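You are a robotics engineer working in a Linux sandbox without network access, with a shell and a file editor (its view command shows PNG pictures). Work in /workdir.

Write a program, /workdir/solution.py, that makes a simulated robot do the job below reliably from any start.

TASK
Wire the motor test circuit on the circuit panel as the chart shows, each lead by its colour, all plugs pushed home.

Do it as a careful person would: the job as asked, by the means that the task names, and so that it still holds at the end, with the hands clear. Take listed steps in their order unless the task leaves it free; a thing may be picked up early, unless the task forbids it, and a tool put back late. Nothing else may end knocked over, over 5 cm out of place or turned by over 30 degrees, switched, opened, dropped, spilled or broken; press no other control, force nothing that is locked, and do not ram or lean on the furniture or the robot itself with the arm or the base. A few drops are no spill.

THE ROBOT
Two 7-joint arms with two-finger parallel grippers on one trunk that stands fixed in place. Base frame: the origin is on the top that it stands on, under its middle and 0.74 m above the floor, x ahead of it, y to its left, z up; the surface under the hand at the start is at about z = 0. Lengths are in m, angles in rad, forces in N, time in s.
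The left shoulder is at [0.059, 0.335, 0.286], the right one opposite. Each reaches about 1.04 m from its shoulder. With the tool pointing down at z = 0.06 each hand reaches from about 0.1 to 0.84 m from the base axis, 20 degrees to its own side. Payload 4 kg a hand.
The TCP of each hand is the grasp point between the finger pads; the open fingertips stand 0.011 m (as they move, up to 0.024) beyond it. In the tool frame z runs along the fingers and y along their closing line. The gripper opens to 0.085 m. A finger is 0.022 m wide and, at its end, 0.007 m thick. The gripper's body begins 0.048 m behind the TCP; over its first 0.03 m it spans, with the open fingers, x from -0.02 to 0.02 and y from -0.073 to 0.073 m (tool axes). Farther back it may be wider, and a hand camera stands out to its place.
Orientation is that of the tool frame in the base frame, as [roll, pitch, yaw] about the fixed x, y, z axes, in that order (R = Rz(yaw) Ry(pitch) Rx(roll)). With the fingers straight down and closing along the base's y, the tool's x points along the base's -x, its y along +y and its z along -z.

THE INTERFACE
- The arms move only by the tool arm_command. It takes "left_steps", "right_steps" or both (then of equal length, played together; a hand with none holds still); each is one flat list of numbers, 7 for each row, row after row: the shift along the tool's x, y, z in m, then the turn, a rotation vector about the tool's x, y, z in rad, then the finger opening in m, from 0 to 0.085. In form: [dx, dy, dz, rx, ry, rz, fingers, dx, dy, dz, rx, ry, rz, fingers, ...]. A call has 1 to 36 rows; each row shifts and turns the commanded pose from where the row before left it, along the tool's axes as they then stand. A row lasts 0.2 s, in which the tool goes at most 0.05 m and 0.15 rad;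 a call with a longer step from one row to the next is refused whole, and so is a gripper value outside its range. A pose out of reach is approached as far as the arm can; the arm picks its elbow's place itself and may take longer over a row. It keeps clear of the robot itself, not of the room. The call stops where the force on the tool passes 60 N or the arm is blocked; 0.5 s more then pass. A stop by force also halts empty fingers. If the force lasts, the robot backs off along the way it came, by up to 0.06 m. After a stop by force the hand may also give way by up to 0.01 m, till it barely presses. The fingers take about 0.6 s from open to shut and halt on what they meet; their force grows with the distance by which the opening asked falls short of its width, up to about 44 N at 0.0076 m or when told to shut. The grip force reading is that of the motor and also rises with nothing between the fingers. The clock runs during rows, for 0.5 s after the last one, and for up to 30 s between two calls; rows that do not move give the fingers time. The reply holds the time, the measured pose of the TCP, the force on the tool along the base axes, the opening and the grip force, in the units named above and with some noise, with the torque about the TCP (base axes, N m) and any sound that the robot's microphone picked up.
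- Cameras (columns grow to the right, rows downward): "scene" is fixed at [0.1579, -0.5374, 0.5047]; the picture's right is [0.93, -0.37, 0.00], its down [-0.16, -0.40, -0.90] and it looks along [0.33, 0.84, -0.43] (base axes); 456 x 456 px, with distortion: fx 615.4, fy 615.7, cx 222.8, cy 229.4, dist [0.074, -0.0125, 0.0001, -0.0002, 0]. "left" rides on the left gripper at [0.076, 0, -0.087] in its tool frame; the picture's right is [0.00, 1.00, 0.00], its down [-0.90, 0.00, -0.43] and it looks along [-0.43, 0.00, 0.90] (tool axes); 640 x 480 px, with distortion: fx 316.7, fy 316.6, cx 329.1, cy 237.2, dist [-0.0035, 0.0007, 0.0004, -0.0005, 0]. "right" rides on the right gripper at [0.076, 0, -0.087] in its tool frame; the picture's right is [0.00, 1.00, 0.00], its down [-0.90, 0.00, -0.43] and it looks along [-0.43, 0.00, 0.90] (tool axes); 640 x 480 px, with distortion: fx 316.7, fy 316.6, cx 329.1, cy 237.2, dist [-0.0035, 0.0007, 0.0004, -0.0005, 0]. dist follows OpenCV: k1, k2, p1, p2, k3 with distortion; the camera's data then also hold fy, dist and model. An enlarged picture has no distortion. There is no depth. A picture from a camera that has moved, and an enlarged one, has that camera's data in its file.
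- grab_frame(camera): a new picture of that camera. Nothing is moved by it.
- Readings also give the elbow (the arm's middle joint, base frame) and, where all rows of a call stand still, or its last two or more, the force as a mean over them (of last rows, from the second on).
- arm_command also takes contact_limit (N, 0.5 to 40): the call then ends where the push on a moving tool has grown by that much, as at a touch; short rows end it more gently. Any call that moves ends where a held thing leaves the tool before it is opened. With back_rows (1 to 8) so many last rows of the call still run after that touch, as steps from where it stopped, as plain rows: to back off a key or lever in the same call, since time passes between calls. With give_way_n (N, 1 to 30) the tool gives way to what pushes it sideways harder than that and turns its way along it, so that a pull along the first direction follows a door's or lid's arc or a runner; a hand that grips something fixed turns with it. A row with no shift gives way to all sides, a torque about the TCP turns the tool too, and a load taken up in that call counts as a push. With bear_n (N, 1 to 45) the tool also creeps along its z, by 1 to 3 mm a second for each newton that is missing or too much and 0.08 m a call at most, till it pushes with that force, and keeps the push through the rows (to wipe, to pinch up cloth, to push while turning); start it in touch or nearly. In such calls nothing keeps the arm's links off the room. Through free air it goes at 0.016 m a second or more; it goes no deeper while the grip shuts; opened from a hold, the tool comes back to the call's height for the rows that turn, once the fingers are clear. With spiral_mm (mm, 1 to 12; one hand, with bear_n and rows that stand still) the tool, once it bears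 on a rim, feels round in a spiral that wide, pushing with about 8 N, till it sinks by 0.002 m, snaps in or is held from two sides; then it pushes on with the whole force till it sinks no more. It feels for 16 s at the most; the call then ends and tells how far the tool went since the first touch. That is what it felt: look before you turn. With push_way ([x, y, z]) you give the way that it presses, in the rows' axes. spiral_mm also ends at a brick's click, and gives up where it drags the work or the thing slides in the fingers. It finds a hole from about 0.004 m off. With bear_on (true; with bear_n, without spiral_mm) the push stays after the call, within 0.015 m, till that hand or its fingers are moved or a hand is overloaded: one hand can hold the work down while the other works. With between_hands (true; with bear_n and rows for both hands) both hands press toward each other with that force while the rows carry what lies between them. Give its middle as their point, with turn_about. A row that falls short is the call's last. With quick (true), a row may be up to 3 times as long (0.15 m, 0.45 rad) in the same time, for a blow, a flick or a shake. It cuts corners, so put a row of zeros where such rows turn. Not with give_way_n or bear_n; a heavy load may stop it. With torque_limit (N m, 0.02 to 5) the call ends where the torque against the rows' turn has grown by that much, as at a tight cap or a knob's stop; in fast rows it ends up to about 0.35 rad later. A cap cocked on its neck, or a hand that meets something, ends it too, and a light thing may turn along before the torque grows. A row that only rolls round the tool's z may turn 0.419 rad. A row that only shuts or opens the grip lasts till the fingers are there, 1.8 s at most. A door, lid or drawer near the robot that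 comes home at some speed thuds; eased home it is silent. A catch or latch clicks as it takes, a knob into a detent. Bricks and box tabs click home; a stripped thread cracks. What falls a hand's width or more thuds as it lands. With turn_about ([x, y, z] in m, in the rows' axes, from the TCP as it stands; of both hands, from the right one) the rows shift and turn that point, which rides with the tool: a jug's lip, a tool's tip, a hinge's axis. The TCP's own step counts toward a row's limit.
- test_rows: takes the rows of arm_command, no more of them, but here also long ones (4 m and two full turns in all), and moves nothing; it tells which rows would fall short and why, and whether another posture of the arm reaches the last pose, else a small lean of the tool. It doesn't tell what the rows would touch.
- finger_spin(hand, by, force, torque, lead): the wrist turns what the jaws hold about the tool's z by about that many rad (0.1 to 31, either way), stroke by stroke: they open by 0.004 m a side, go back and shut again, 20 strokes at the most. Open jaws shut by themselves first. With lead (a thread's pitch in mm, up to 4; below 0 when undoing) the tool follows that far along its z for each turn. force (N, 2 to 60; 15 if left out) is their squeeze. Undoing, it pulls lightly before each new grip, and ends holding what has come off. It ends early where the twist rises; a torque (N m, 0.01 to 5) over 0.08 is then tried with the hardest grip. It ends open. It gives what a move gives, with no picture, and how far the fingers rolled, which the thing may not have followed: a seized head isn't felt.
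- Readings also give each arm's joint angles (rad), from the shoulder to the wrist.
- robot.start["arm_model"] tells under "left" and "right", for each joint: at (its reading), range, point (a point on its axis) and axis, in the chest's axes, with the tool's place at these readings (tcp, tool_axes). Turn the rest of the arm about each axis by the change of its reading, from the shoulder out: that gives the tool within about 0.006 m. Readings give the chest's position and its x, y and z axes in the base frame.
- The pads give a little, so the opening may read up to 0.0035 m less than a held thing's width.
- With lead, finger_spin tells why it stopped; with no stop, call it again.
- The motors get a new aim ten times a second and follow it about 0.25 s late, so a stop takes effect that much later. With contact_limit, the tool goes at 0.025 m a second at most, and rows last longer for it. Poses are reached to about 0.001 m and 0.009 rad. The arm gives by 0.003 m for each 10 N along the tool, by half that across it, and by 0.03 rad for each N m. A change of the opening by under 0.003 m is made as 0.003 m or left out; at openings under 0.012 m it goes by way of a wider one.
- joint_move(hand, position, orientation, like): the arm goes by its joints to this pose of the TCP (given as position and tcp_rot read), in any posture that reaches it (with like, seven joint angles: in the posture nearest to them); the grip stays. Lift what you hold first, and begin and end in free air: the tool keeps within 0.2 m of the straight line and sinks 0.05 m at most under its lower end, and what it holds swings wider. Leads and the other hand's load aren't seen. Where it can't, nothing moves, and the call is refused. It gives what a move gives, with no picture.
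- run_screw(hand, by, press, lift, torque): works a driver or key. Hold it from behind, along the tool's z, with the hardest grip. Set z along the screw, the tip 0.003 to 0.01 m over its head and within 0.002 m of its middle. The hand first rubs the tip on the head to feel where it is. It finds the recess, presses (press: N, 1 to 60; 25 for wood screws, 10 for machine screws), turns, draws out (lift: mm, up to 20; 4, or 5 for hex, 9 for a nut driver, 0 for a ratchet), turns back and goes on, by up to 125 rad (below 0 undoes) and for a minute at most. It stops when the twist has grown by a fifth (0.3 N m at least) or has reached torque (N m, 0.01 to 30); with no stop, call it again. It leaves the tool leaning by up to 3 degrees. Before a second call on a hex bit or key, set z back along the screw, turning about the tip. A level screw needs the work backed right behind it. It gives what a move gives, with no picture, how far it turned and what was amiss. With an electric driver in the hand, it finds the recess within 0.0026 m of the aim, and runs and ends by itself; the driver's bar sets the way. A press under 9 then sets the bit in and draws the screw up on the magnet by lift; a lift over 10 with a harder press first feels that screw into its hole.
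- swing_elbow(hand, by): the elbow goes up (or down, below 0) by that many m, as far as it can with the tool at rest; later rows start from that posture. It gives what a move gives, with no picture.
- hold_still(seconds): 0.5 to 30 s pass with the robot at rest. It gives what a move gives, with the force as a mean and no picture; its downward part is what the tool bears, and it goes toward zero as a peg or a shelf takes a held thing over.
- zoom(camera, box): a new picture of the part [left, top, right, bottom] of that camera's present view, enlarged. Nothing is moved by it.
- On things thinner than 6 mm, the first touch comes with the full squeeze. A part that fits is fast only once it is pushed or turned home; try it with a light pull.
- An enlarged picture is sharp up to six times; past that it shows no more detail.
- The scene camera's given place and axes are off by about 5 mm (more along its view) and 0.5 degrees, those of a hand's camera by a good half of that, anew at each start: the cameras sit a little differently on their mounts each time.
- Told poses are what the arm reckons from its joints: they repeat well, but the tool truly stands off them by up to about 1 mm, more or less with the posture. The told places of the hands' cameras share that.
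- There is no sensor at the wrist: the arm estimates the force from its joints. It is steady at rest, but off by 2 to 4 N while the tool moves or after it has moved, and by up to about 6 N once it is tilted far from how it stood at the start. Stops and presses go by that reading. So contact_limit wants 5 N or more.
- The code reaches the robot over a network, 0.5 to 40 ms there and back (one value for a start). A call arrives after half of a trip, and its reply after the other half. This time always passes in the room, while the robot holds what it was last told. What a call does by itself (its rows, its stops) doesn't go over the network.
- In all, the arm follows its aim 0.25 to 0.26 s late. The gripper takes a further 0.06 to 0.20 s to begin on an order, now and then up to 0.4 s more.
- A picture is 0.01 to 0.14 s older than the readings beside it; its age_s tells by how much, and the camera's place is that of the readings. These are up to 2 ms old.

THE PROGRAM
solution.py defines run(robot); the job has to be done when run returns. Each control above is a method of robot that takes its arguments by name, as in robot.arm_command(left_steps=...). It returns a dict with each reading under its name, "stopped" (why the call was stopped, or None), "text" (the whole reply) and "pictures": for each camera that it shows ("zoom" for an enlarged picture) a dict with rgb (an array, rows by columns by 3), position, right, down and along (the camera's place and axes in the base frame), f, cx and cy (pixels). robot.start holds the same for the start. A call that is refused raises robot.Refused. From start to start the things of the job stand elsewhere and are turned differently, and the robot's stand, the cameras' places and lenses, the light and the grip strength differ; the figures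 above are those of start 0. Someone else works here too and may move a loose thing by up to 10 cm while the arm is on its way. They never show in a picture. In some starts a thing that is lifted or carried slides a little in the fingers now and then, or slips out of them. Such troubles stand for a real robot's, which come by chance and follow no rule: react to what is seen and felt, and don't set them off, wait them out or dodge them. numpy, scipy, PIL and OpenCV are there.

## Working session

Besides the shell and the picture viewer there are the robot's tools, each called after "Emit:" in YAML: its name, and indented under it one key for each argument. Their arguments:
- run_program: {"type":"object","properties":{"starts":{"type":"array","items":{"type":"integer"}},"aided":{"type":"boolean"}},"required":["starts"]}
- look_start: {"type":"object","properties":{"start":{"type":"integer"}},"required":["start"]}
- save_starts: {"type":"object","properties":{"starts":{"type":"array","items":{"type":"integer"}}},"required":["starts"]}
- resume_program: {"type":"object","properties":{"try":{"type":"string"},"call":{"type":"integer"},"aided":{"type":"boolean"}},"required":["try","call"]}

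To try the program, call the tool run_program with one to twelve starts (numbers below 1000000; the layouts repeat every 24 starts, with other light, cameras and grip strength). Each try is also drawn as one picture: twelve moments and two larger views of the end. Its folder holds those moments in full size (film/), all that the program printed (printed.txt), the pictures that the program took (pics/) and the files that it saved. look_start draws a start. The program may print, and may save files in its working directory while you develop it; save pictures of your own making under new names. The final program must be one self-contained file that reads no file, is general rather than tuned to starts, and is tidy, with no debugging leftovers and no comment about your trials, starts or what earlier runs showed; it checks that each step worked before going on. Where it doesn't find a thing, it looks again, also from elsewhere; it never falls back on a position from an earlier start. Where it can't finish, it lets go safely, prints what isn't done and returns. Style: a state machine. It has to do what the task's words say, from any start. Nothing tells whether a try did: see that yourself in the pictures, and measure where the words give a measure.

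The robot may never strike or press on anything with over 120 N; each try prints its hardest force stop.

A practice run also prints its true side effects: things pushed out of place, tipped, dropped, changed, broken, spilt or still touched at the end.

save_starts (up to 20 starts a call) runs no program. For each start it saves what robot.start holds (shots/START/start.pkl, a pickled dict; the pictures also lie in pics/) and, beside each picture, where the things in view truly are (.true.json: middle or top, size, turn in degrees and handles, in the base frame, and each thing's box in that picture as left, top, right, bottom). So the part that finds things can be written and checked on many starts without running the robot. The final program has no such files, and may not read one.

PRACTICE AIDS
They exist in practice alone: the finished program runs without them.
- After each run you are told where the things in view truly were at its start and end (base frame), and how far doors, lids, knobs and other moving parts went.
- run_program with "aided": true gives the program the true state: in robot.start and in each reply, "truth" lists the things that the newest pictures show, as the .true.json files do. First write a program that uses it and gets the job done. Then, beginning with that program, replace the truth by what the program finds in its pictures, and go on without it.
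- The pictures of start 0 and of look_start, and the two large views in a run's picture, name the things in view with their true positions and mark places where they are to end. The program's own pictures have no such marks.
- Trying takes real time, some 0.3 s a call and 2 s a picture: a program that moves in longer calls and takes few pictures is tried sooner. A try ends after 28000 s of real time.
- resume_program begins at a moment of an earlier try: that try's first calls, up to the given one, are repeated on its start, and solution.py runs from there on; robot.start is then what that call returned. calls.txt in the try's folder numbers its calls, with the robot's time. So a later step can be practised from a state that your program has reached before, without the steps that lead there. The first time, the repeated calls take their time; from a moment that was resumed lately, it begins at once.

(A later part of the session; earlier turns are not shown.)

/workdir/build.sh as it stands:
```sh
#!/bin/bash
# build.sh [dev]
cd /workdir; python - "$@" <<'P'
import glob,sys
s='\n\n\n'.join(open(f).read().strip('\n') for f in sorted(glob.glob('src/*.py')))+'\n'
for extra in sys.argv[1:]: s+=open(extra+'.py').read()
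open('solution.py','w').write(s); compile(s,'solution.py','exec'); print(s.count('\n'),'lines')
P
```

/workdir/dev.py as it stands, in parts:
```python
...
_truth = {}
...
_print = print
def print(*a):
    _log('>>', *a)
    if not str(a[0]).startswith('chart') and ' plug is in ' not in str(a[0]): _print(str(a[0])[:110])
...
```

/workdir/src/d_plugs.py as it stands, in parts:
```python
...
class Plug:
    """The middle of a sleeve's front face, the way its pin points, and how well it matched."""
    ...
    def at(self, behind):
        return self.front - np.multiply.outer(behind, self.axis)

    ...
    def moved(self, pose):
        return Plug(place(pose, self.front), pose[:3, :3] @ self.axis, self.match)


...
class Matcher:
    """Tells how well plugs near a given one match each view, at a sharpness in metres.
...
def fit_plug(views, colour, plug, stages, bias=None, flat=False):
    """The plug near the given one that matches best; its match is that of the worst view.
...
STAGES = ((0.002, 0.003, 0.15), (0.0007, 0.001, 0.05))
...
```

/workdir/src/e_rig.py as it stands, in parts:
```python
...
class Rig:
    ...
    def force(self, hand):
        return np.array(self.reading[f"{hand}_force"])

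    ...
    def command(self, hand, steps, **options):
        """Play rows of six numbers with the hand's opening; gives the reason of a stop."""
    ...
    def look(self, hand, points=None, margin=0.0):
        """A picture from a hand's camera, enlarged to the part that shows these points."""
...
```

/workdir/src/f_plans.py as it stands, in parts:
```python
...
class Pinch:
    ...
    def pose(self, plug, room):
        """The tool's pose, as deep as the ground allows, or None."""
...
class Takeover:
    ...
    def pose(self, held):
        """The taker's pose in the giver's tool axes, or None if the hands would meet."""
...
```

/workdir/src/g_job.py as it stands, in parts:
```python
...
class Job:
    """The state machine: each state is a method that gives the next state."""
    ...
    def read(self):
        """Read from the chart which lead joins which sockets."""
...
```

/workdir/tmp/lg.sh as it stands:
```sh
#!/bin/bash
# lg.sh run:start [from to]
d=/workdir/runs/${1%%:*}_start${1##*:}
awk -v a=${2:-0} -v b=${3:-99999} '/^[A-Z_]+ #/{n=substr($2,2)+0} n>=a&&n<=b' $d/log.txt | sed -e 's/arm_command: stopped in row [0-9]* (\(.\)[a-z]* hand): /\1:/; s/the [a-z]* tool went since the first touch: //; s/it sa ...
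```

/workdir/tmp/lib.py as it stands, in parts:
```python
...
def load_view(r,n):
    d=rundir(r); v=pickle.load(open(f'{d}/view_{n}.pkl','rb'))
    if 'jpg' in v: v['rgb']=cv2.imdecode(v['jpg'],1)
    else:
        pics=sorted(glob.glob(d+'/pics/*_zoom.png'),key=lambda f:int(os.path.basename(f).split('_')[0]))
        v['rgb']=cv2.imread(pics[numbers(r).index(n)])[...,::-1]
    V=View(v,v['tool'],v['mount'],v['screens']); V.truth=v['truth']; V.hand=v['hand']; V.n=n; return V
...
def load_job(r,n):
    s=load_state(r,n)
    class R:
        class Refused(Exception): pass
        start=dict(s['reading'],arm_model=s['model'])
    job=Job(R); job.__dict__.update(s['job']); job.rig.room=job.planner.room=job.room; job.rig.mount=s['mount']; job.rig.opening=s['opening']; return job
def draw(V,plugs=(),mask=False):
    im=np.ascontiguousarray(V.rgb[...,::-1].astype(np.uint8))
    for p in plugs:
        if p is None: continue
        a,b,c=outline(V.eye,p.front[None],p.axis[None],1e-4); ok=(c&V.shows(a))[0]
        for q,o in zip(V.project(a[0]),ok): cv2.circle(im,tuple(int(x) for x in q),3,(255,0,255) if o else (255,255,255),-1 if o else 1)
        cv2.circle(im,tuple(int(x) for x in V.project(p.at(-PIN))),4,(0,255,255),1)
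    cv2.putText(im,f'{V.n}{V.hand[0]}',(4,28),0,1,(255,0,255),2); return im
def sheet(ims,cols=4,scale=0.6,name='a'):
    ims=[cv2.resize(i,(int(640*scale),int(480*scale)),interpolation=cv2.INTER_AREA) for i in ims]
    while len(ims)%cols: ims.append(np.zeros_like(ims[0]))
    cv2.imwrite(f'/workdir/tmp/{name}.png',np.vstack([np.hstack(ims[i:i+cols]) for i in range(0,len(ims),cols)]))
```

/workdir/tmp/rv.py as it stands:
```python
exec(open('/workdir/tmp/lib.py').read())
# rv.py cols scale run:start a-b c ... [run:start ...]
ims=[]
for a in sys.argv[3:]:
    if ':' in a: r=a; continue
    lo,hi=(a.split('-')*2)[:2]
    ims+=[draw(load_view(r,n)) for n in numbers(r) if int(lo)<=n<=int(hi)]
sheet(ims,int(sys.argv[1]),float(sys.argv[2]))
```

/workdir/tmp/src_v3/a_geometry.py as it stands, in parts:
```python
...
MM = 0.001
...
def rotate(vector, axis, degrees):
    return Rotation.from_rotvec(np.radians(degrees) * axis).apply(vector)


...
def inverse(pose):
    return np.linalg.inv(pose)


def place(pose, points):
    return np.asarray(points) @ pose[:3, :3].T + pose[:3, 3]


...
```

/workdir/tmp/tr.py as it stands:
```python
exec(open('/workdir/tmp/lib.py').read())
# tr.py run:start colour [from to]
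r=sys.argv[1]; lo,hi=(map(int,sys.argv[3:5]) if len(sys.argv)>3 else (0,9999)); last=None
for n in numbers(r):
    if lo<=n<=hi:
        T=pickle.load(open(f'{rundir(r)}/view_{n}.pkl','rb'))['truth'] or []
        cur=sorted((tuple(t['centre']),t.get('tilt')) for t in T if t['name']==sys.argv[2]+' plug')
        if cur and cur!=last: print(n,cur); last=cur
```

Emit:
resume_program:
  try: "runs/021_start13"
  call: 56
  aided: true

```text
start 13: the program ran to its end; ended at 118 s after 19 calls; force stops 0; side effects: cp yellow b is still touched; picture: runs/022_start13/film.png
truly, at the start (base frame, m): red patch lead middle [0.442, 0.606, 0.002]; red plug middle [0.344, 0.657, 0.006], turned -108.0 degrees; red plug middle [0.333, 0.624, 0.006], turned -108.0 degrees; yellow patch lead middle [0.364, 0.497, 0.002]; yellow plug middle [0.256, 0.508, 0.006], turned -86.0 degrees; yellow plug middle [0.259, 0.474, 0.006], turned -86.0 degrees; blue patch lead middle [0.551, 0.508, 0.002]; blue plug middle [0.442, 0.49, 0.006], turned -72.0 degrees; blue plug middle [0.452, 0.458, 0.006], turned -72.0 degrees; green patch lead middle [0.443, 0.428, 0.002]; green plug middle [0.335, 0.456, 0.006], turned -93.0 degrees; green plug middle [0.333, 0.422, 0.006], turned -93.0 degrees; wiring chart middle [0.55, 0.11, 0.133], turned -93.0 degrees; circuit panel middle [0.277, 0.194, 0.028], turned -70.0 degrees
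truly, at the end (base frame, m): red patch lead middle [0.442, 0.606, 0.002]; red plug middle [0.344, 0.657, 0.006], turned -108.0 degrees; red plug middle [0.333, 0.624, 0.006], turned -108.0 degrees; yellow patch lead middle [0.36, 0.296, 0.042]; yellow plug middle [0.309, 0.441, 0.007], turned -175.0 degrees; yellow plug middle [0.3, 0.221, 0.059], turned -59.0 degrees; blue patch lead middle [0.551, 0.508, 0.002]; blue plug middle [0.442, 0.489, 0.006], turned -70.0 degrees; blue plug middle [0.452, 0.458, 0.006], turned -72.0 degrees; green patch lead middle [0.443, 0.428, 0.002]; green plug middle [0.335, 0.456, 0.006], turned -94.0 degrees; green plug middle [0.333, 0.422, 0.006], turned -93.0 degrees; circuit panel middle [0.277, 0.194, 0.028], turned -70.0 degrees; wiring chart middle [0.55, 0.11, 0.133], turned -93.0 degrees
socket [0.3   0.221 0.04 ] height 0.012726238694140628 [ 1.  -0.9  3.8] [([0.301, 0.221, 0.062], 2)]
['t: 108.6', 'right_position: [0.2945, 0.217, 0.0836]', 'right_tcp_rot: [3.137, 0.263, -2.532]', 'right_force: [0.3, -2.4, 2.6]', 'right_mean force: [0.62, -2.34, 10.07]', 'right_wrist_torque: [0.26, 0.08, 0.08]', 'right_gripper_width: 0.0108', 'right_grasp_force: 34.1', "right joints allow a turn about the tool's z of: [2.618, -1.222]", 'the right tool went since the first touch: [-0.0003, -0.0002, -0.0057]', 'stopped in row 6 (right hand): it sank and bears again, or is held from two sides; the commanded pose is now the measured one']
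height 0.005759429686702934 [ 0.3 -2.4  2.6] [([0.3, 0.221, 0.055], 1)]
['t: 110.3', 'right_position: [0.295, 0.2177, 0.0826]', 'right_tcp_rot: [3.133, 0.272, -2.536]', 'right_force: [-3.9, -9.7, 25.5]', 'right_mean force: [-3.15, -8.38, 21.01]', 'right_wrist_torque: [-0.09, -0.05, -0.03]', 'right_gripper_width: 0.0108', 'right_grasp_force: 34.4', "right joints allow a turn about the tool's z of: [2.793, -1.222]"]
height 0.0048228691691341585 [-3.9 -9.7 25.5] [([0.301, 0.222, 0.054], 3)]
['t: 112.1', 'right_position: [0.2966, 0.2187, 0.0749]', 'right_tcp_rot: [3.135, 0.277, -2.536]', 'right_force: [-2.3, -9.2, 29.8]', 'right_mean force: [-2.92, -9.95, 28.15]', 'right_wrist_torque: [-0.13, -0.06, 0.15]', 'right_gripper_width: 0.0108', 'right_grasp_force: 33.9', "right joints allow a turn about the tool's z of: [2.793, -1.222]"]
height -0.002841665380432769 [-2.3 -9.2 29.8] [([0.301, 0.221, 0.054], 3)]
height -0.0030267297319233125 [-0.5 -6.8 21.8] [([0.301, 0.221, 0.054], 2)]
height -0.0031267297319233153 [ 0.6 -4.6 16. ] [([0.301, 0.221, 0.054], 2)]
height -0.0031267297319233153 [ 1.9 -2.1  9.4] [([0.301, 0.221, 0.054], 2)]
height -0.0030347589416796494 [3.  0.4 2.8] [([0.301, 0.221, 0.054], 2)]
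height -0.00044917054051314687 [3.6 1.  0.6] [([0.3, 0.221, 0.057], 1)]
height 0.0021654286174814033 [ 3.3  1.4 -0.1] [([0.3, 0.221, 0.059], 1)]
t=118 calls=62
```

```bash
cd /workdir; python tmp/rv.py 3 0.8 022:13 0-54 | tail -1
```

```text
(no output)
```

View /workdir/tmp/a.png

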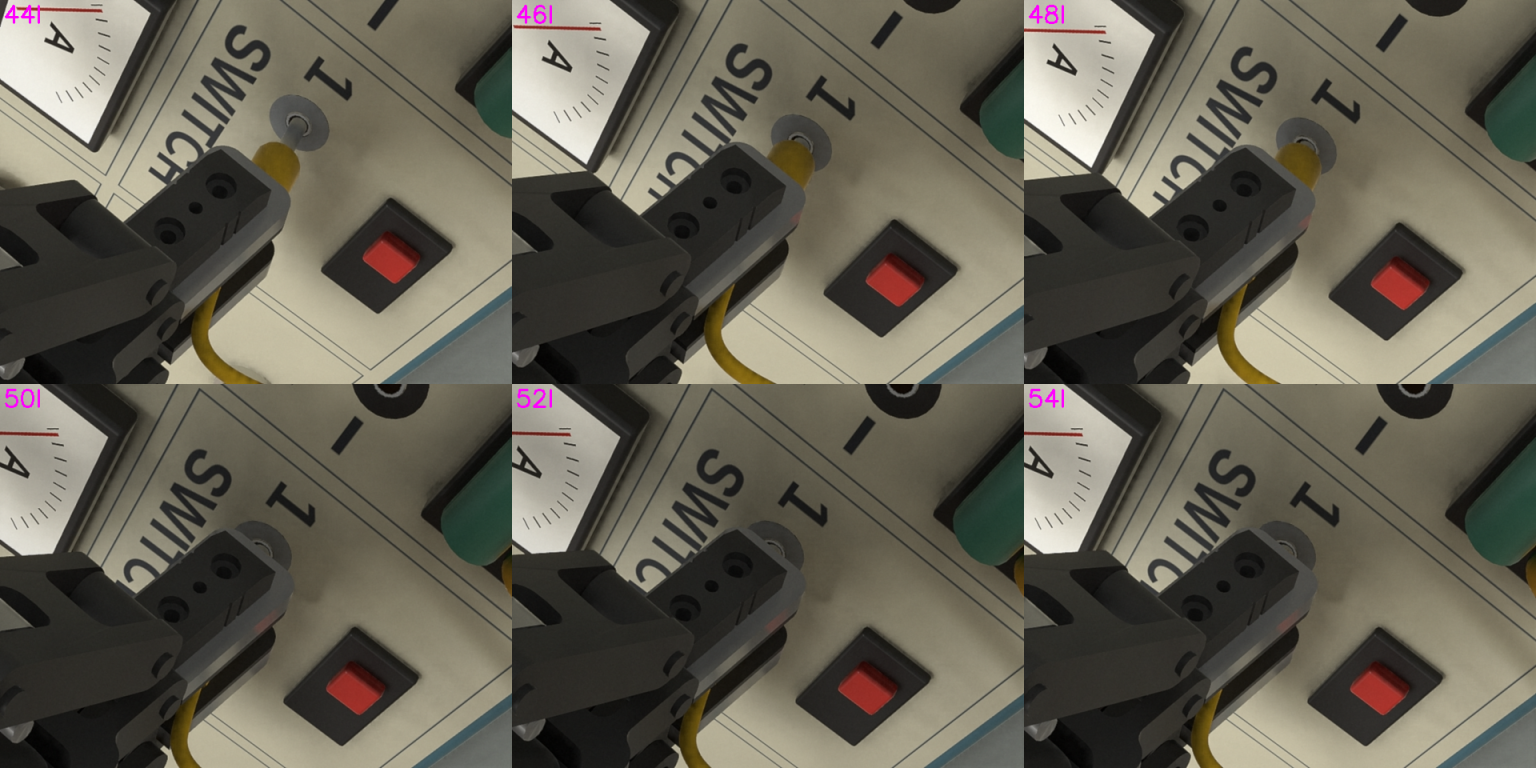

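```bash
cd /workdir; cat > expA.py <<'P'

def _tp(job, colour):
    job.rig.look('left', job.held.moved(job.rig.pose('right')).ends, 0.025)
    return [(t['centre'], t['tilt']) for t in _truth['t'] if t['name'] == colour + ' plug' and t['centre'][2] > 0.04]
def _say(self):
    rig = self.rig
    _print('%.1f' % (self.held_height * 1000), rig.force('right'), rig.reading['right_wrist_torque'], _tp(self, 'yellow'), rig.snapped, (rig.reading['stopped'] or '')[:70])
def _ins(self):
    rig, hand = self.rig, self.holder
    self.held = Plug(np.array([3.3, 0, 38.3]) * MM, np.array([np.sin(np.radians(15)), 0, np.cos(np.radians(15))]))
    _say(self)
    for n in (12, 16, 20, 24):
        rig.command(hand, [np.zeros(6)] * 8, push_way=self.held.axis.tolist(), bear_n=n, give_way_n=2); _say(self)
        if rig.snapped: break
    for i in range(3):
        rig.command(hand, [(*(-0.004 * self.held.axis), 0, 0, 0), np.zeros(6)]); _say(self)
    raise SystemExit
_ins.__name__ = 'insert'; Job.insert = _ins
_run0 = run
def run(robot):
    try: _run0(robot)
    except SystemExit: pass
P
./build.sh dev resume expA
```

```text
2343 lines
```

Emit:
resume_program:
  try: "runs/021_start13"
  call: 56
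  aided: true

```text
start 13: the program ran to its end; ended at 115 s after 13 calls; force stops 0; side effects: cp yellow b is still touched; picture: runs/023_start13/film.png
truly, at the start (base frame, m): red patch lead middle [0.442, 0.606, 0.002]; red plug middle [0.344, 0.657, 0.006], turned -108.0 degrees; red plug middle [0.333, 0.624, 0.006], turned -108.0 degrees; yellow patch lead middle [0.364, 0.497, 0.002]; yellow plug middle [0.256, 0.508, 0.006], turned -86.0 degrees; yellow plug middle [0.259, 0.474, 0.006], turned -86.0 degrees; blue patch lead middle [0.551, 0.508, 0.002]; blue plug middle [0.442, 0.49, 0.006], turned -72.0 degrees; blue plug middle [0.452, 0.458, 0.006], turned -72.0 degrees; green patch lead middle [0.443, 0.428, 0.002]; green plug middle [0.335, 0.456, 0.006], turned -93.0 degrees; green plug middle [0.333, 0.422, 0.006], turned -93.0 degrees; wiring chart middle [0.55, 0.11, 0.133], turned -93.0 degrees; circuit panel middle [0.277, 0.194, 0.028], turned -70.0 degrees
truly, at the end (base frame, m): red patch lead middle [0.442, 0.606, 0.002]; red plug middle [0.344, 0.657, 0.006], turned -108.0 degrees; red plug middle [0.333, 0.624, 0.006], turned -108.0 degrees; yellow patch lead middle [0.361, 0.296, 0.039]; yellow plug middle [0.309, 0.441, 0.007], turned -175.0 degrees; yellow plug middle [0.3, 0.22, 0.05], turned -58.0 degrees; blue patch lead middle [0.551, 0.508, 0.002]; green patch lead middle [0.443, 0.428, 0.002]; green plug middle [0.335, 0.456, 0.006], turned -94.0 degrees; green plug middle [0.333, 0.422, 0.006], turned -93.0 degrees; circuit panel middle [0.277, 0.194, 0.028], turned -70.0 degrees; wiring chart middle [0.55, 0.11, 0.133], turned -93.0 degrees
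12.7 [ 1.  -0.9  3.8] [-0.07, 0.28, 0.13] [([0.301, 0.221, 0.062], 2)] False 
6.1 [ 0.3 -3.4 12.4] [-0.17, 0.19, 0.19] [([0.301, 0.221, 0.055], 2)] False 
4.5 [-0.3 -2.4 15.1] [0.3, -0.12, 0.12] [([0.3, 0.221, 0.054], 1)] False 
0.6 [-0.7 -3.4 19.7] [0.16, 0.01, 0.13] [([0.3, 0.221, 0.05], 1)] True 
0.6 [ 0.7 -0.5 13.2] [0.2, 0.08, 0.1] [([0.3, 0.221, 0.05], 1)] True 
0.6 [1.9 1.8 6.9] [0.29, 0.07, 0.09] [([0.3, 0.221, 0.05], 1)] True 
0.6 [3.1 3.9 1.2] [0.36, 0.18, 0.14] [([0.3, 0.22, 0.05], 1)] True 
t=115 calls=56
```

```bash
cd /workdir; W=400 tmp/lg.sh 021:17 190 440 | cut -c1-400; grep -A22 "^INSERT #244" runs/021_start17/log.txt | grep -v "arm_command" | head -12;  python tmp/rv.py 4 0.6 021:17 200-222 245-290 | tail -1; python tmp/tr.py 021:17 red 190 310
```

```text
APPROACH#193 | [0.329 0.462 0.005] az 111 el -14 m 0.63 err [ 0.4 0.1 -0.4]
HAND_OVER#199 | meet (0, 20) | held not seen | meet (-60, 20) | held not seen | meet (60, 20) | held not seen |>> hand_over: the red plug is not offered well
RECOVER#215 | panel? [268.3 176.5] -91.6
LAY_DOWN#220
WATCH#223 | red SWITCH 2 [0.42 0.451 0.005] az 66 el -9 m 0.64 ('left', 1, 10, 0, 0, 0.007) True
APPROACH#228 | [0.419 0.45 0.005] az 65 el -11 m 0.63 err [-0.1 -1.4 -1.8]
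HAND_OVER#234 | meet (0, 20) | held a80 d0 m 0.58 err [ 0.4 -2. -0.3]
INSERT#244 | held a21 d1 m 0.78 err [0.5 0.1 0.7] | p16.2 | p16.0 | p16.0 | p15.6 | p15.4 | p15.4 | p15.2 | p15.2 | p14.7 | p14.5 | p14.7 | p14.2 | p13.9 | #285 r:sank ['[0.0054, -0.0011, -0.0252]'] | home False [ 9. 1. -11.8] | held not seen | held not seen | held not seen | held not seen | held not seen | held not seen | held not seen | held not seen | held not seen | cpu 7 |>> insert: the red p
LAY_DOWN#333
WATCH#339 | panel? [266.8 175.9] -91.5 | red SWITCH 2 [0.343 0.515 0.006] az 66 el 0 m 0.67 ('left', 1, 0, 0, 0, 0.007) True
APPROACH#348 | [0.344 0.514 0.006] az 67 el 0 m 0.66 err [-0. -0.3 -0.5]
HAND_OVER#354 | meet (0, 20) | held a89 d1 m 0.56 err [ 0.4 -2.1 0.7]
INSERT#364 | held a22 d2 m 0.78 err [-0.1 -0.1 -0.4] | p12.0 | #372 r:sank ['[-0.0009, 0.0001, -0.0059]'] | #373 arm_command: [] | #374 arm_command: ['heard: snap'] | home True [ 3.4 2.1 -9.4]
WATCH#377 | green BATTERY - [0.276 0.419 0.006] az 176 el 0 m 0.64 ('left', 1, 20, 0, 0, 0.007) True
APPROACH#381 | [0.275 0.419 0.006] az 176 el 0 m 0.63 err [ 0.4 0.5 -0.5]
HAND_OVER#388 | meet (0, 10) | held a69 d1 m 0.59 err [-0. -2. -1.]
INSERT#399 | held a6 d1 m 0.75 err [ 0.2 -0.3 -0.2] | p12.1 | #409 r:sank ['[0.0, 0.0008, -0.0069]'] | #410 arm_command: [] | #411 arm_command: ['heard: snap'] | home True [ 3.1 0.7 -11.5]
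LET_STAND#411 |>> let_stand: the right hand did not arrive (it fell short)
WATCH#416 | green MOTOR - [0.295 0.405 0.005] az 99 el -12 m 0.58 ('left', 1, 10, 8, 0, 0.007) True
APPROACH#420 | [0.295 0.405 0.005] az 99 el -13 m 0.58 err [-0.1 -0.4 0.4]
PICK#422 | #426 l:the held thing left the tool; [] | w 0.0 |>> pick: the left hand did not arrive (stopped in row 6 (left hand): the held thing left the tool; the commanded pose is now the measured one)
WATCH#429 | green MOTOR - [0.316 0.402 0.006] az 82 el 0 m 0.54 ('left', 1, 0, 0, 0, 0.007) True
APPROACH#434 | [0.316 0.401 0.005] az 84 el -13 m 0.57 err [-0.1 -0.7 0.3]

INSERT #244 t=440
   panel [267.1 175.8] -91.6
   held [ 5.7 38.5] ang 21 moved [ 1.1 -0. ] 1 m 0.78 w 10.8 err [0.5 0.1 0.7] tilt 89/5
   probe 0.7 -0.1 16.2
   probe 1.7 -0.3 16.0
   probe -1.4 0.0 16.0
   probe 0.6 0.9 15.6
   probe -0.8 1.0 15.4
   probe -0.8 -1.8 15.4
   probe 0.3 -0.8 15.2
   probe 2.9 -0.7 15.2
   probe -2.8 -0.1 14.7
191 [((0.301, 0.278, 0.05), 1), ((0.332, 0.453, 0.008), 76)]
202 [((0.301, 0.278, 0.05), 0), ((0.358, 0.426, 0.178), 60)]
208 [((0.301, 0.278, 0.05), 0), ((0.36, 0.424, 0.175), 74)]
213 [((0.301, 0.278, 0.05), 0), ((0.357, 0.424, 0.175), 73)]
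226 [((0.301, 0.278, 0.05), 0), ((0.415, 0.443, 0.009), 80)]
237 [((0.301, 0.278, 0.05), 0), ((0.358, 0.426, 0.177), 54)]
246 [((0.296, 0.158, 0.125), 5), ((0.301, 0.278, 0.05), 0)]
248 [((0.296, 0.158, 0.124), 5), ((0.301, 0.278, 0.05), 0)]
288 [((0.29, 0.158, 0.135), 76), ((0.301, 0.278, 0.05), 0)]
290 [((0.291, 0.158, 0.135), 76), ((0.301, 0.278, 0.05), 0)]
293 [((0.29, 0.159, 0.134), 76), ((0.301, 0.278, 0.05), 0)]
295 [((0.29, 0.158, 0.134), 76), ((0.301, 0.278, 0.05), 0)]
298 [((0.29, 0.159, 0.134), 76), ((0.301, 0.278, 0.05), 0)]
303 [((0.29, 0.158, 0.134), 76), ((0.301, 0.278, 0.05), 0)]
305 [((0.29, 0.159, 0.134), 76), ((0.301, 0.278, 0.05), 0)]
308 [((0.29, 0.158, 0.134), 76), ((0.301, 0.278, 0.05), 0)]
310 [((0.291, 0.158, 0.134), 76), ((0.301, 0.278, 0.05), 0)]
```

View /workdir/tmp/a.png

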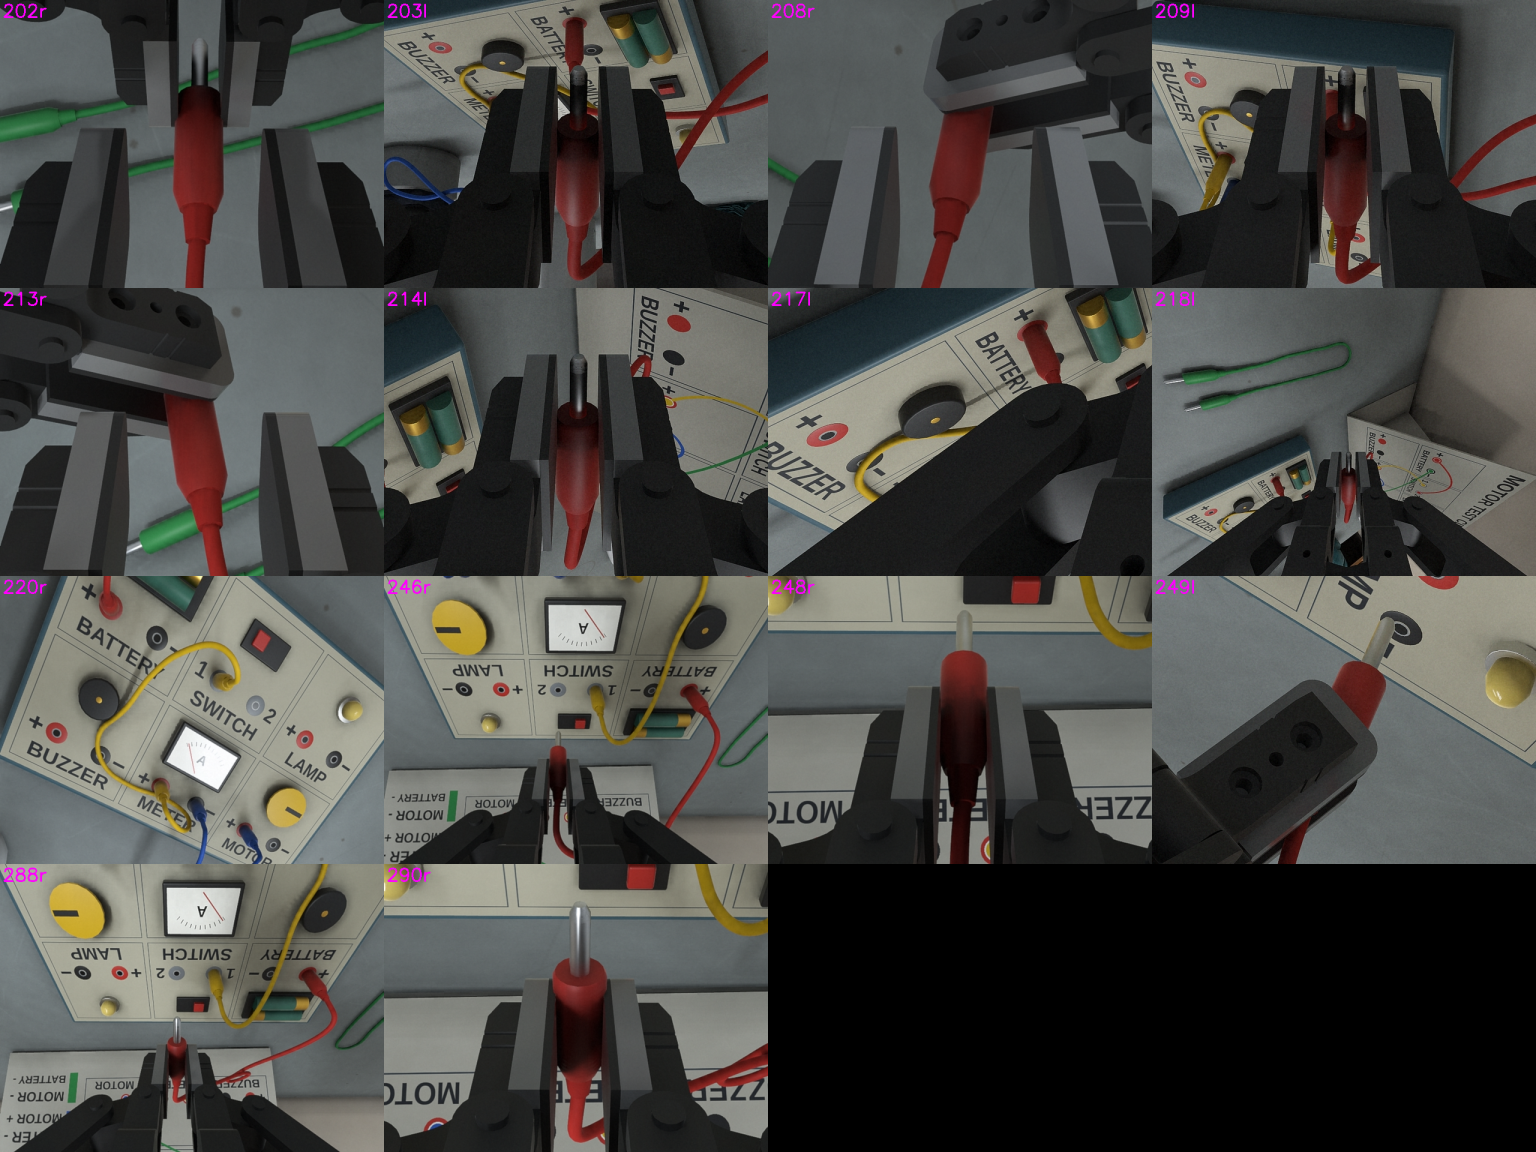

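```bash
cd /workdir; cat src/d_plugs.py
```

```text
# ---------------------------------------------------------------- finding plugs

@dataclass
class Plug:
    """The middle of a sleeve's front face, the way its pin points, and how well it matched."""
    front: np.ndarray
    axis: np.ndarray
    match: float = 1.0

    def at(self, behind):
        return self.front - np.multiply.outer(behind, self.axis)

    @property
    def middle(self):
        return self.at(0.011)

    @property
    def ends(self):
        return self.at(np.array([-PIN, PLUG_BODY]))

    def moved(self, pose):
        return Plug(place(pose, self.front), pose[:3, :3] @ self.axis, self.match)


# A plug's outline as (distance behind the front face, radius), and its front rim as cosines.
PROFILE = MM * np.array([(2, 5.5), (5, 5.5), (8, 5.5), (12, 5.5), (16, 5.5), (20, 5.5), (24, 5.0),
                         (26, 4.6), (29.5, 3.1), (32, 2.9), (35, 2.6), (39, 1.7)])
RIM = np.array([-0.75, -0.65, -0.55, 0.55, 0.65, 0.75])
ON_SLEEVE = np.r_[np.tile(PROFILE[:, 0] < 0.025, 2), np.ones(len(RIM))]
PLUG_MATCH = 0.36


def outline(eye, fronts, axes, reach):
    """For many plugs, points by reach inside and outside their outline, and which of them count."""
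    sight = unit(fronts - 0.011 * axes - eye)
    along = (axes * sight).sum(-1, keepdims=True)
    side, onward = unit(np.cross(axes, sight) + 1e-9), unit(axes - along * sight + 1e-9)
    bulge = np.cross(axes, side) * np.where(along < 0, -1, 1)
    fronts, axes, side, onward, bulge = (each[:, None] for each in (fronts, axes, side, onward, bulge))
    behind, radius = np.tile(PROFILE, (2, 1)).T
    outward = side * np.repeat([1, -1], len(PROFILE))[:, None]
    flank = fronts - behind[:, None] * axes + radius[:, None] * outward
    rim = fronts + SLEEVE / 2 * (RIM[:, None] * side + np.sqrt(1 - RIM ** 2)[:, None] * bulge)
    flank_step = outward * np.minimum(reach, radius)[:, None]
    edge = np.concatenate([flank, rim], 1)
    step = np.concatenate([flank_step, np.broadcast_to(reach * onward, rim.shape)], 1)
    covered = np.sqrt((SLEEVE / 2) ** 2 - radius ** 2 + 1e-12) * np.abs(along)
    clear = (behind < 0.027) | ((behind - 0.023) * np.sqrt(1 - along ** 2) > covered)
    return edge - step, edge + step, np.concatenate([clear, np.ones(rim.shape[:2], bool)], 1)


class Matcher:
    """Tells how well plugs near a given one match each view, at a sharpness in metres.

    The first view is trusted; the others may be out of line with it by a slack. Where another
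    lead crosses a plug, that tells neither for nor against it.
    """

    def __init__(self, views, colour, near, sharpness, whole=False):
        self.parts = []
        for view in views:
            size = view.pixel_size(near.middle).item()
            reach = max(sharpness, 1.3 * size)
            inner, _, clear = outline(view.eye, near.front[None], near.axis[None], reach)
            if whole:
                weights = np.full(clear.shape[1], view.shows(near.at(np.array([-0.005, 0.03]))).all())
            else:
                weights = (clear & view.shows(inner))[0]
            if (weights * ON_SLEEVE).sum() > 5:
                skew = np.cross(view.eye - near.middle, views[0].eye - near.middle)
                tint = view.tint(colour, 0.55 * reach / size, close=size < 0.3 * MM)
                self.parts.append((view, tint, view.foreign(colour), reach, weights / weights.sum(),
                                   skew / (np.linalg.norm(skew) + 1e-6)))

    def __call__(self, fronts, axes, slack=0.0):
        scores = []
        for view, tint, foreign, reach, weights, skew in self.parts:
            inner, outer, _ = outline(view.eye, fronts + slack * skew, axes, reach)
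            inner, outer, covered = view.sample(tint, inner), view.sample(tint, outer), view.sample(foreign, inner)
            score = inner - outer - 0.7 * ON_SLEEVE * (1 - inner)
            scores.append((score + np.minimum(1.3 * covered, 1) * (0.1 - score)) @ weights)
        return np.array(scores)


def fit_plug(views, colour, plug, stages, bias=None, flat=False):
    """The plug near the given one that matches best; its match is that of the worst view.

    Each stage is a sharpness with a spread of place and of direction. A flat plug keeps its height.
    """
    slack = 0.0
    for sharpness, shift, turn in stages:
        matcher = Matcher(views, colour, plug, sharpness)
        if not matcher.parts:
            return Plug(plug.front, plug.axis, 0.0)
        ways = frame(plug.middle, plug.axis, UP)[:3, :3].T * [[not flat], [1], [1]]

        def unpack(x):
            axes = unit(plug.axis + x[:, 3:5] @ ways[:2])
            return plug.middle + x[:, :3] @ ways + 0.011 * axes, axes, x[:, 5:]

        def score(x):
            fronts, axes, slacks = unpack(x)
            total = matcher(fronts, axes, slacks).mean(0) - 0.02 * (slacks[:, 0] / 0.0025) ** 4
            return total + (bias(fronts, axes) if bias else 0)

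        best = climb(score, [0] * 5 + [slack], [shift] * 3 + [turn] * 2 + [0.7 * MM])
        fronts, axes, slacks = unpack(best[None])
        plug, slack = Plug(fronts[0], axes[0], matcher(fronts, axes, slacks).min()), best[5]
    return plug


def refit_plug(views, colour, expected, jaw_line, lenient):
    """A held plug that should be as expected but may have slid, or None if the views don't show it.

    A poor match, or, if lenient, one view alone, can only confirm that the plug has stayed.
    """
    def is_sure(plug):
        return plug.match > 0.55 and len(Matcher(views, colour, plug, MM).parts) == len(views)

    def has_stayed(plug):
        return np.linalg.norm(plug.ends - expected.ends, axis=1).max() < 0.003

    def bias(fronts, axes):
        slid = np.linalg.norm(fronts - expected.front, axis=1) / 0.002
        turned = np.linalg.norm(axes - expected.axis, axis=1) / 0.08
        return -0.02 * (np.log1p(slid ** 2) + np.log1p(turned ** 2)) - 10 * (axes @ jaw_line) ** 2

    first = fit_plug(views, colour, expected, STAGES, bias)
    if first.match > 0.45 and has_stayed(first):
        return first
    grip = expected.at(0.012)
    starts = (Plug(grip + 0.012 * axis, axis)
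              for axis in (rotate(expected.axis, jaw_line, turn) for turn in (0, -20, 20, -40, 40)))
    fits = [fit_plug(views, colour, start, ((0.003, 0.005, 0.2), *STAGES), bias) for start in starts]
    if sure := list(filter(is_sure, [first, *fits])):
        return max(sure, key=lambda plug: plug.match)
    if first.match > 0.25 and has_stayed(first):
        return first
    for view in views if lenient else ():
        plug = fit_plug([view], colour, expected, STAGES[1:], bias)
        if plug.match > 0.45 and has_stayed(plug):
            return plug
    return None


def standing_height(view, colour, socket):
    """How far a plug that stands upright in a socket is from home; None if the view shows none."""
    aside = unit(np.cross(view.eye - socket, UP))
    heights, shifts = grid(np.arange(-0.002, PIN, MM / 2), np.arange(-2, 2.1, 0.5) * MM).reshape(-1, 3).T[:2]
    matcher = Matcher([view], colour, Plug(socket + MM * UP, -UP), MM)
    if not matcher.parts:
        return None
    fronts = socket + np.outer(heights, UP) + np.outer(shifts, aside)
    scores = matcher(fronts, np.tile(-UP, (len(fronts), 1)))[0] - 10 * np.abs(heights)
    return heights[scores.argmax()] if scores.max() > 0.3 else None


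def cord_across(views, socket):
    """The level way and the distance from a socket to a cord that lies across it in all these views, or None."""
    ways, distances = np.repeat(LIES[:24], 8, axis=0), np.tile(np.arange(8) * MM, 24)
    beside = np.multiply.outer(MM * np.r_[-13:-8, 9:14], np.cross(ways, UP))
    points = socket + 0.002 * UP + distances[:, None] * ways + beside
    scores = np.min([[view.sample(view.tint(colour), points).reshape(2, 5, -1).mean(1).min(0) for colour in COLOURS]
                     for view in views], axis=0).max(0)
    return (ways[scores.argmax()], distances[scores.argmax()]) if scores.max() > 0.45 else None


def lifts(room, fronts, axes):
    """How far the front and the back of a sleeve, and the tip of the pin, are off the ground."""
    lift = room.ground_distance(np.stack([fronts, fronts - 0.022 * axes, fronts + (PIN - 0.002) * axes]))
    lift[:2] -= SLEEVE / 2 * np.sqrt(1 - np.minimum(axes[:, 2] ** 2, 1))
    lift[2] -= 0.002
    return lift


def resting(room):
    """A bias toward plugs that lie on the table or the panel, and against those sunk into them."""
    def bias(fronts, axes):
        lift = lifts(room, fronts, axes)
        return (-0.02 * np.tanh(np.abs(lift[:2]) / 0.005)).sum(0) + 20 * np.minimum(lift + MM, 0).sum(0)
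    return bias


def settled(plug, view, colour, room):
    """A plug that all but lies flat, set flat; any other, kept out of the ground."""
    lift = lifts(room, plug.front[None], plug.axis[None])[:, 0]
    sight = unit(view.eye - plug.middle)
    for ground in (0, FACE):
        height = ground + SLEEVE / 2 - plug.middle[2]
        if np.abs(lift[:2]).max() < 0.003 and abs(plug.axis[2]) < 0.14 and abs(height) < 0.003:
            axis = across(plug.axis, UP)
            flat = Plug(plug.middle + height * sight / sight[2] + 0.011 * axis, axis)
            flat = fit_plug([view], colour, flat, STAGES[1:], flat=True)
            return Plug(flat.front, flat.axis, plug.match)
    return Plug(plug.front - min(lift.min(), 0) * sight, plug.axis, plug.match)


def blobs(view, colour):
    """The pixels of patches of a colour that are too thick for a cord."""
    points = grid(np.arange(0.02, 0.76, 0.0015), np.arange(-0.6, 0.82, 0.0015)) + SLEEVE / 2 * UP
    size = view.pixel_size(view.at_height(view.middle, 0)).item()
    flat = view.sample(view.tint(colour, min(0.6 * MM / size, 3)), points)
    flat = cv2.GaussianBlur(cv2.erode(flat, cv2.getStructuringElement(cv2.MORPH_ELLIPSE, (5, 5))), (0, 0), 1.5)
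    peaks = (flat > 0.25) & (flat >= cv2.dilate(flat, np.ones((7, 7))))
    pixels = view.project(points[peaks][np.argsort(-flat[peaks])])
    return pixels[view.shows(view.at_height(pixels, FACE + 0.006))][:24]


def in_stereo(views, plug):
    sights = [view.eye - plug.middle for view in views if view.shows(plug.at(np.array([0, 0.022]))).all()]
    return any(angle_between(a, b) > 12 for a, b in itertools.combinations(sights, 2))


LIES = np.array([heading(a, down) for down in (0, -25, 25, 55) for a in range(0, 360, 15)])
HEIGHTS = SLEEVE / 2 + np.arange(0, 0.076, 0.005)
STAGES = ((0.002, 0.003, 0.15), (0.0007, 0.001, 0.05))


def plug_at(pixel, view, views, colour, room):
    """The plug that explains a blob: one that the views agree on, else one flat on the table."""
    bias = resting(room)
    for used, heights, lies, flat in ((views, HEIGHTS, LIES, False), ([view], HEIGHTS[:1], LIES[:24], True)):
        best = 0.0, None
        axes = np.repeat(lies, 9, axis=0)
        offsets = np.resize([(along, aside) for along in (5, 11, 17) for aside in (-4, 0, 4)], (len(axes), 2))
        offsets = MM * (offsets[:, :1] * axes + offsets[:, 1:] * unit(np.cross(axes, UP)))
        for middle in view.at_height(pixel, heights[:, None]):
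            near = Plug(middle + 0.011 * heading(0), heading(0))
            others = [each for each in used if each is not view and each.shows(middle[None])[0]]
            if room.ground_distance(middle[None])[0] < 0.002 or not view.shows(middle[None])[0]:
                continue
            if not flat and all(each.sample(each.tint(colour), middle[None, None]) < 0.4 for each in others):
                continue
            matcher = Matcher(used, colour, near, 0.0025, whole=True)
            if matcher.parts:
                scores = matcher(middle + offsets, axes).mean(0) + bias(middle + offsets, axes)
                if scores.max() > best[0]:
                    best = scores.max(), Plug(middle + offsets[scores.argmax()], axes[scores.argmax()])
        if best[1]:
            plug = fit_plug(used, colour, best[1], STAGES, bias, flat)
            on_chart = plug.middle[2] > 0.015 and room.chart_distance(plug.middle[None])[0] < 0.012
            if plug.match > PLUG_MATCH and (flat or in_stereo(views, plug)) and not on_chart:
                plug.match -= 0.2 * flat
                return settled(plug, view, colour, room)
    return None


def find_plugs(views, colour, room, known=(), near=None):
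    """The loose plugs of a colour, the best match first; known ones are left out.

    With near, a plug, only those are looked for that the first view shows close to it.
    """
    found = []
    for view in views[:1] if near else views:
        for pixel in blobs(view, colour):
            if near and np.linalg.norm(view.at_height(pixel, near.middle[2]) - near.middle) > 0.025:
                continue
            if all(segment_distance(pixel, *view.project(plug.at(np.array([0, 0.03]))))
                   > 0.005 / view.pixel_size(plug.middle) for plug in [*known, *found]):
                found += filter(None, [plug_at(pixel, view, views, colour, room)])
    found.sort(key=lambda plug: -plug.match)
    return [plug for index, plug in enumerate(found)
            if all(np.linalg.norm(plug.middle - other.middle) > 0.009 for other in [*known, *found[:index]])]


def find_again(views, colour, room, known, seen):
    """A plug that was seen before, measured anew with the first view, a close one; or None."""
    plug = max((fit_plug(views, colour, seen, stages, resting(room))
                for stages in (STAGES, ((0.003, 0.005, 0.3), *STAGES), ((0.003, 0.005, 0.8), *STAGES))),
               key=lambda each: each.match)
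    if plug.match > 0.3 and np.linalg.norm(plug.middle - seen.middle) < 0.012:
        return settled(plug, views[0], colour, room)
    return min(find_plugs(views, colour, room, known, seen), default=None,
               key=lambda each: np.linalg.norm(each.ends - seen.ends))
```

```bash
cd /workdir; export OMP_NUM_THREADS=1 OPENBLAS_NUM_THREADS=1; cat > tmp/t30.py <<'P'
exec(open('/workdir/tmp/lib.py').read())
r=sys.argv[1]; job=load_job(r,int(sys.argv[2])); ims=[]
print(job.held, job.errand.pinch)
for a in sys.argv[3:]:
    ns=[int(x) for x in a.split(',')]
    views=[load_view(r,n) for n in ns]
    hold=[v for v in views if v.hand==job.holder][0]
    exp=job.held.moved(hold.tool); jl=hold.tool[:3,1]
    T=min((t for t in views[0].truth if t['name']==job.errand.colour+' plug'),key=lambda t:np.linalg.norm(exp.at(.0095)-t['centre']))
    def bias(fronts, axes):
        slid = np.linalg.norm(fronts - exp.front, axis=1) / 0.002
        turned = np.linalg.norm(axes - exp.axis, axis=1) / 0.08
        return -0.02 * (np.log1p(slid ** 2) + np.log1p(turned ** 2)) - 10 * (axes @ jl) ** 2
    c=job.errand.colour
    def say(p): 
        m=Matcher(views,c,p,0.0007); return (place(inverse(hold.tool),p.front)*1000).round(1), (hold.tool[:3,:3].T@p.axis).round(2), 'm',m(p.front[None],p.axis[None]).ravel().round(2),'err',((p.at(.0095)-T['centre'])*1000).round(1),'tilt %.0f/%d'%(90-np.degrees(np.arcsin(abs(p.axis[2]))),T['tilt'])
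    print('exp',*say(exp))
    first=fit_plug(views,c,exp,STAGES,bias); print('first',*say(first))
    grip=exp.at(0.012)
    for t in (0,-20,20,-40,40):
        ax=rotate(exp.axis,jl,t); f=fit_plug(views,c,Plug(grip+0.012*ax,ax),((0.003,0.005,0.2),*STAGES),bias); print(t,*say(f))
    ims+=[draw(v,[first]) for v in views]
sheet(ims,4,0.6)
P
python tmp/t30.py 021:17 199 202,203 208,209; python tmp/t30.py 021:17 244 248,249
```

```text
Plug(front=array([-0.004, -0.   ,  0.022]), axis=array([ 0.986, -0.   ,  0.167]), match=1.0) Pinch(hand='left', side=1, lean=10, roll=0, skew=-10, bite=0.007)
exp [-3.9  0.  22.1] [0.99 0.   0.17] m [0.11 0.41] err [-0.1 -0.4 -1.8] tilt 50/60
first [-5.7  1.4 20.2] [1.   0.01 0.09] m [0.81 0.22] err [ 0.7 -1.9  0.2] tilt 55/60
0 [-5.7  1.3 20.3] [1.   0.01 0.09] m [0.81 0.23] err [ 0.6 -1.9  0.1] tilt 54/60
-20 [-5.7  1.3 20.3] [1.   0.01 0.1 ] m [0.81 0.22] err [ 0.7 -1.8  0.1] tilt 54/60
20 [-5.7  1.3 20.3] [1.   0.01 0.1 ] m [0.81 0.22] err [ 0.7 -1.8  0.2] tilt 54/60
-40 [-5.7  1.3 20.3] [1.   0.01 0.09] m [0.81 0.23] err [ 0.6 -1.9  0.1] tilt 54/60
40 [-5.7  1.3 20.1] [1.   0.01 0.08] m [0.81 0.22] err [ 0.7 -1.8  0.2] tilt 55/60
exp [-3.9  0.  22.1] [ 0.99 -0.    0.17] m [0.11 0.36] err [-0.1  0.4 -0.8] tilt 65/74
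first [-7.3  1.7 20. ] [ 1.    0.03 -0.  ] m [0.68 0.18] err [ 1.2 -3.   0.2] tilt 74/74
0 [-7.2  1.6 20. ] [ 1.    0.02 -0.  ] m [0.67 0.18] err [ 1.2 -3.   0.2] tilt 74/74
-20 [-7.3  1.6 20. ] [ 1.    0.02 -0.  ] m [0.67 0.18] err [ 1.2 -3.   0.2] tilt 74/74
20 [-7.3  1.6 20. ] [ 1.    0.02 -0.  ] m [0.67 0.18] err [ 1.2 -3.   0.2] tilt 74/74
-40 [-7.3  1.6 20. ] [ 1.    0.02 -0.01] m [0.67 0.18] err [ 1.2 -3.   0.2] tilt 74/74
40 [-7.3  1.6 20. ] [ 1.    0.02 -0.01] m [0.67 0.18] err [ 1.2 -3.   0.2] tilt 74/74
Plug(front=array([ 0.005, -0.   ,  0.039]), axis=array([0.341, 0.   , 0.94 ]), match=1.0) Pinch(hand='left', side=1, lean=10, roll=0, skew=0, bite=0.007)
exp [ 4.6  0.  38.6] [ 0.34 -0.    0.94] m [0.45 0.28] err [ 1.3 -0.6  1. ] tilt 0/5
first [ 5.7  0.7 38.5] [0.36 0.01 0.93] m [0.78 0.83] err [0.5 0.1 0.7] tilt 1/5
0 [ 5.7  0.7 38.5] [0.36 0.01 0.93] m [0.78 0.83] err [0.5 0.1 0.6] tilt 1/5
-20 [ 5.7  0.7 38.5] [0.36 0.01 0.93] m [0.78 0.83] err [0.5 0.1 0.6] tilt 1/5
20 [ 6.1  0.7 38.5] [0.44 0.01 0.9 ] m [0.75 0.76] err [0.8 0.1 0.5] tilt 6/5
-40 [ 5.7  0.7 38.5] [0.36 0.01 0.93] m [0.78 0.83] err [0.5 0.1 0.7] tilt 1/5
40 [ 6.1  0.7 38.5] [0.44 0.01 0.9 ] m [0.75 0.76] err [0.8 0.1 0.4] tilt 6/5
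```

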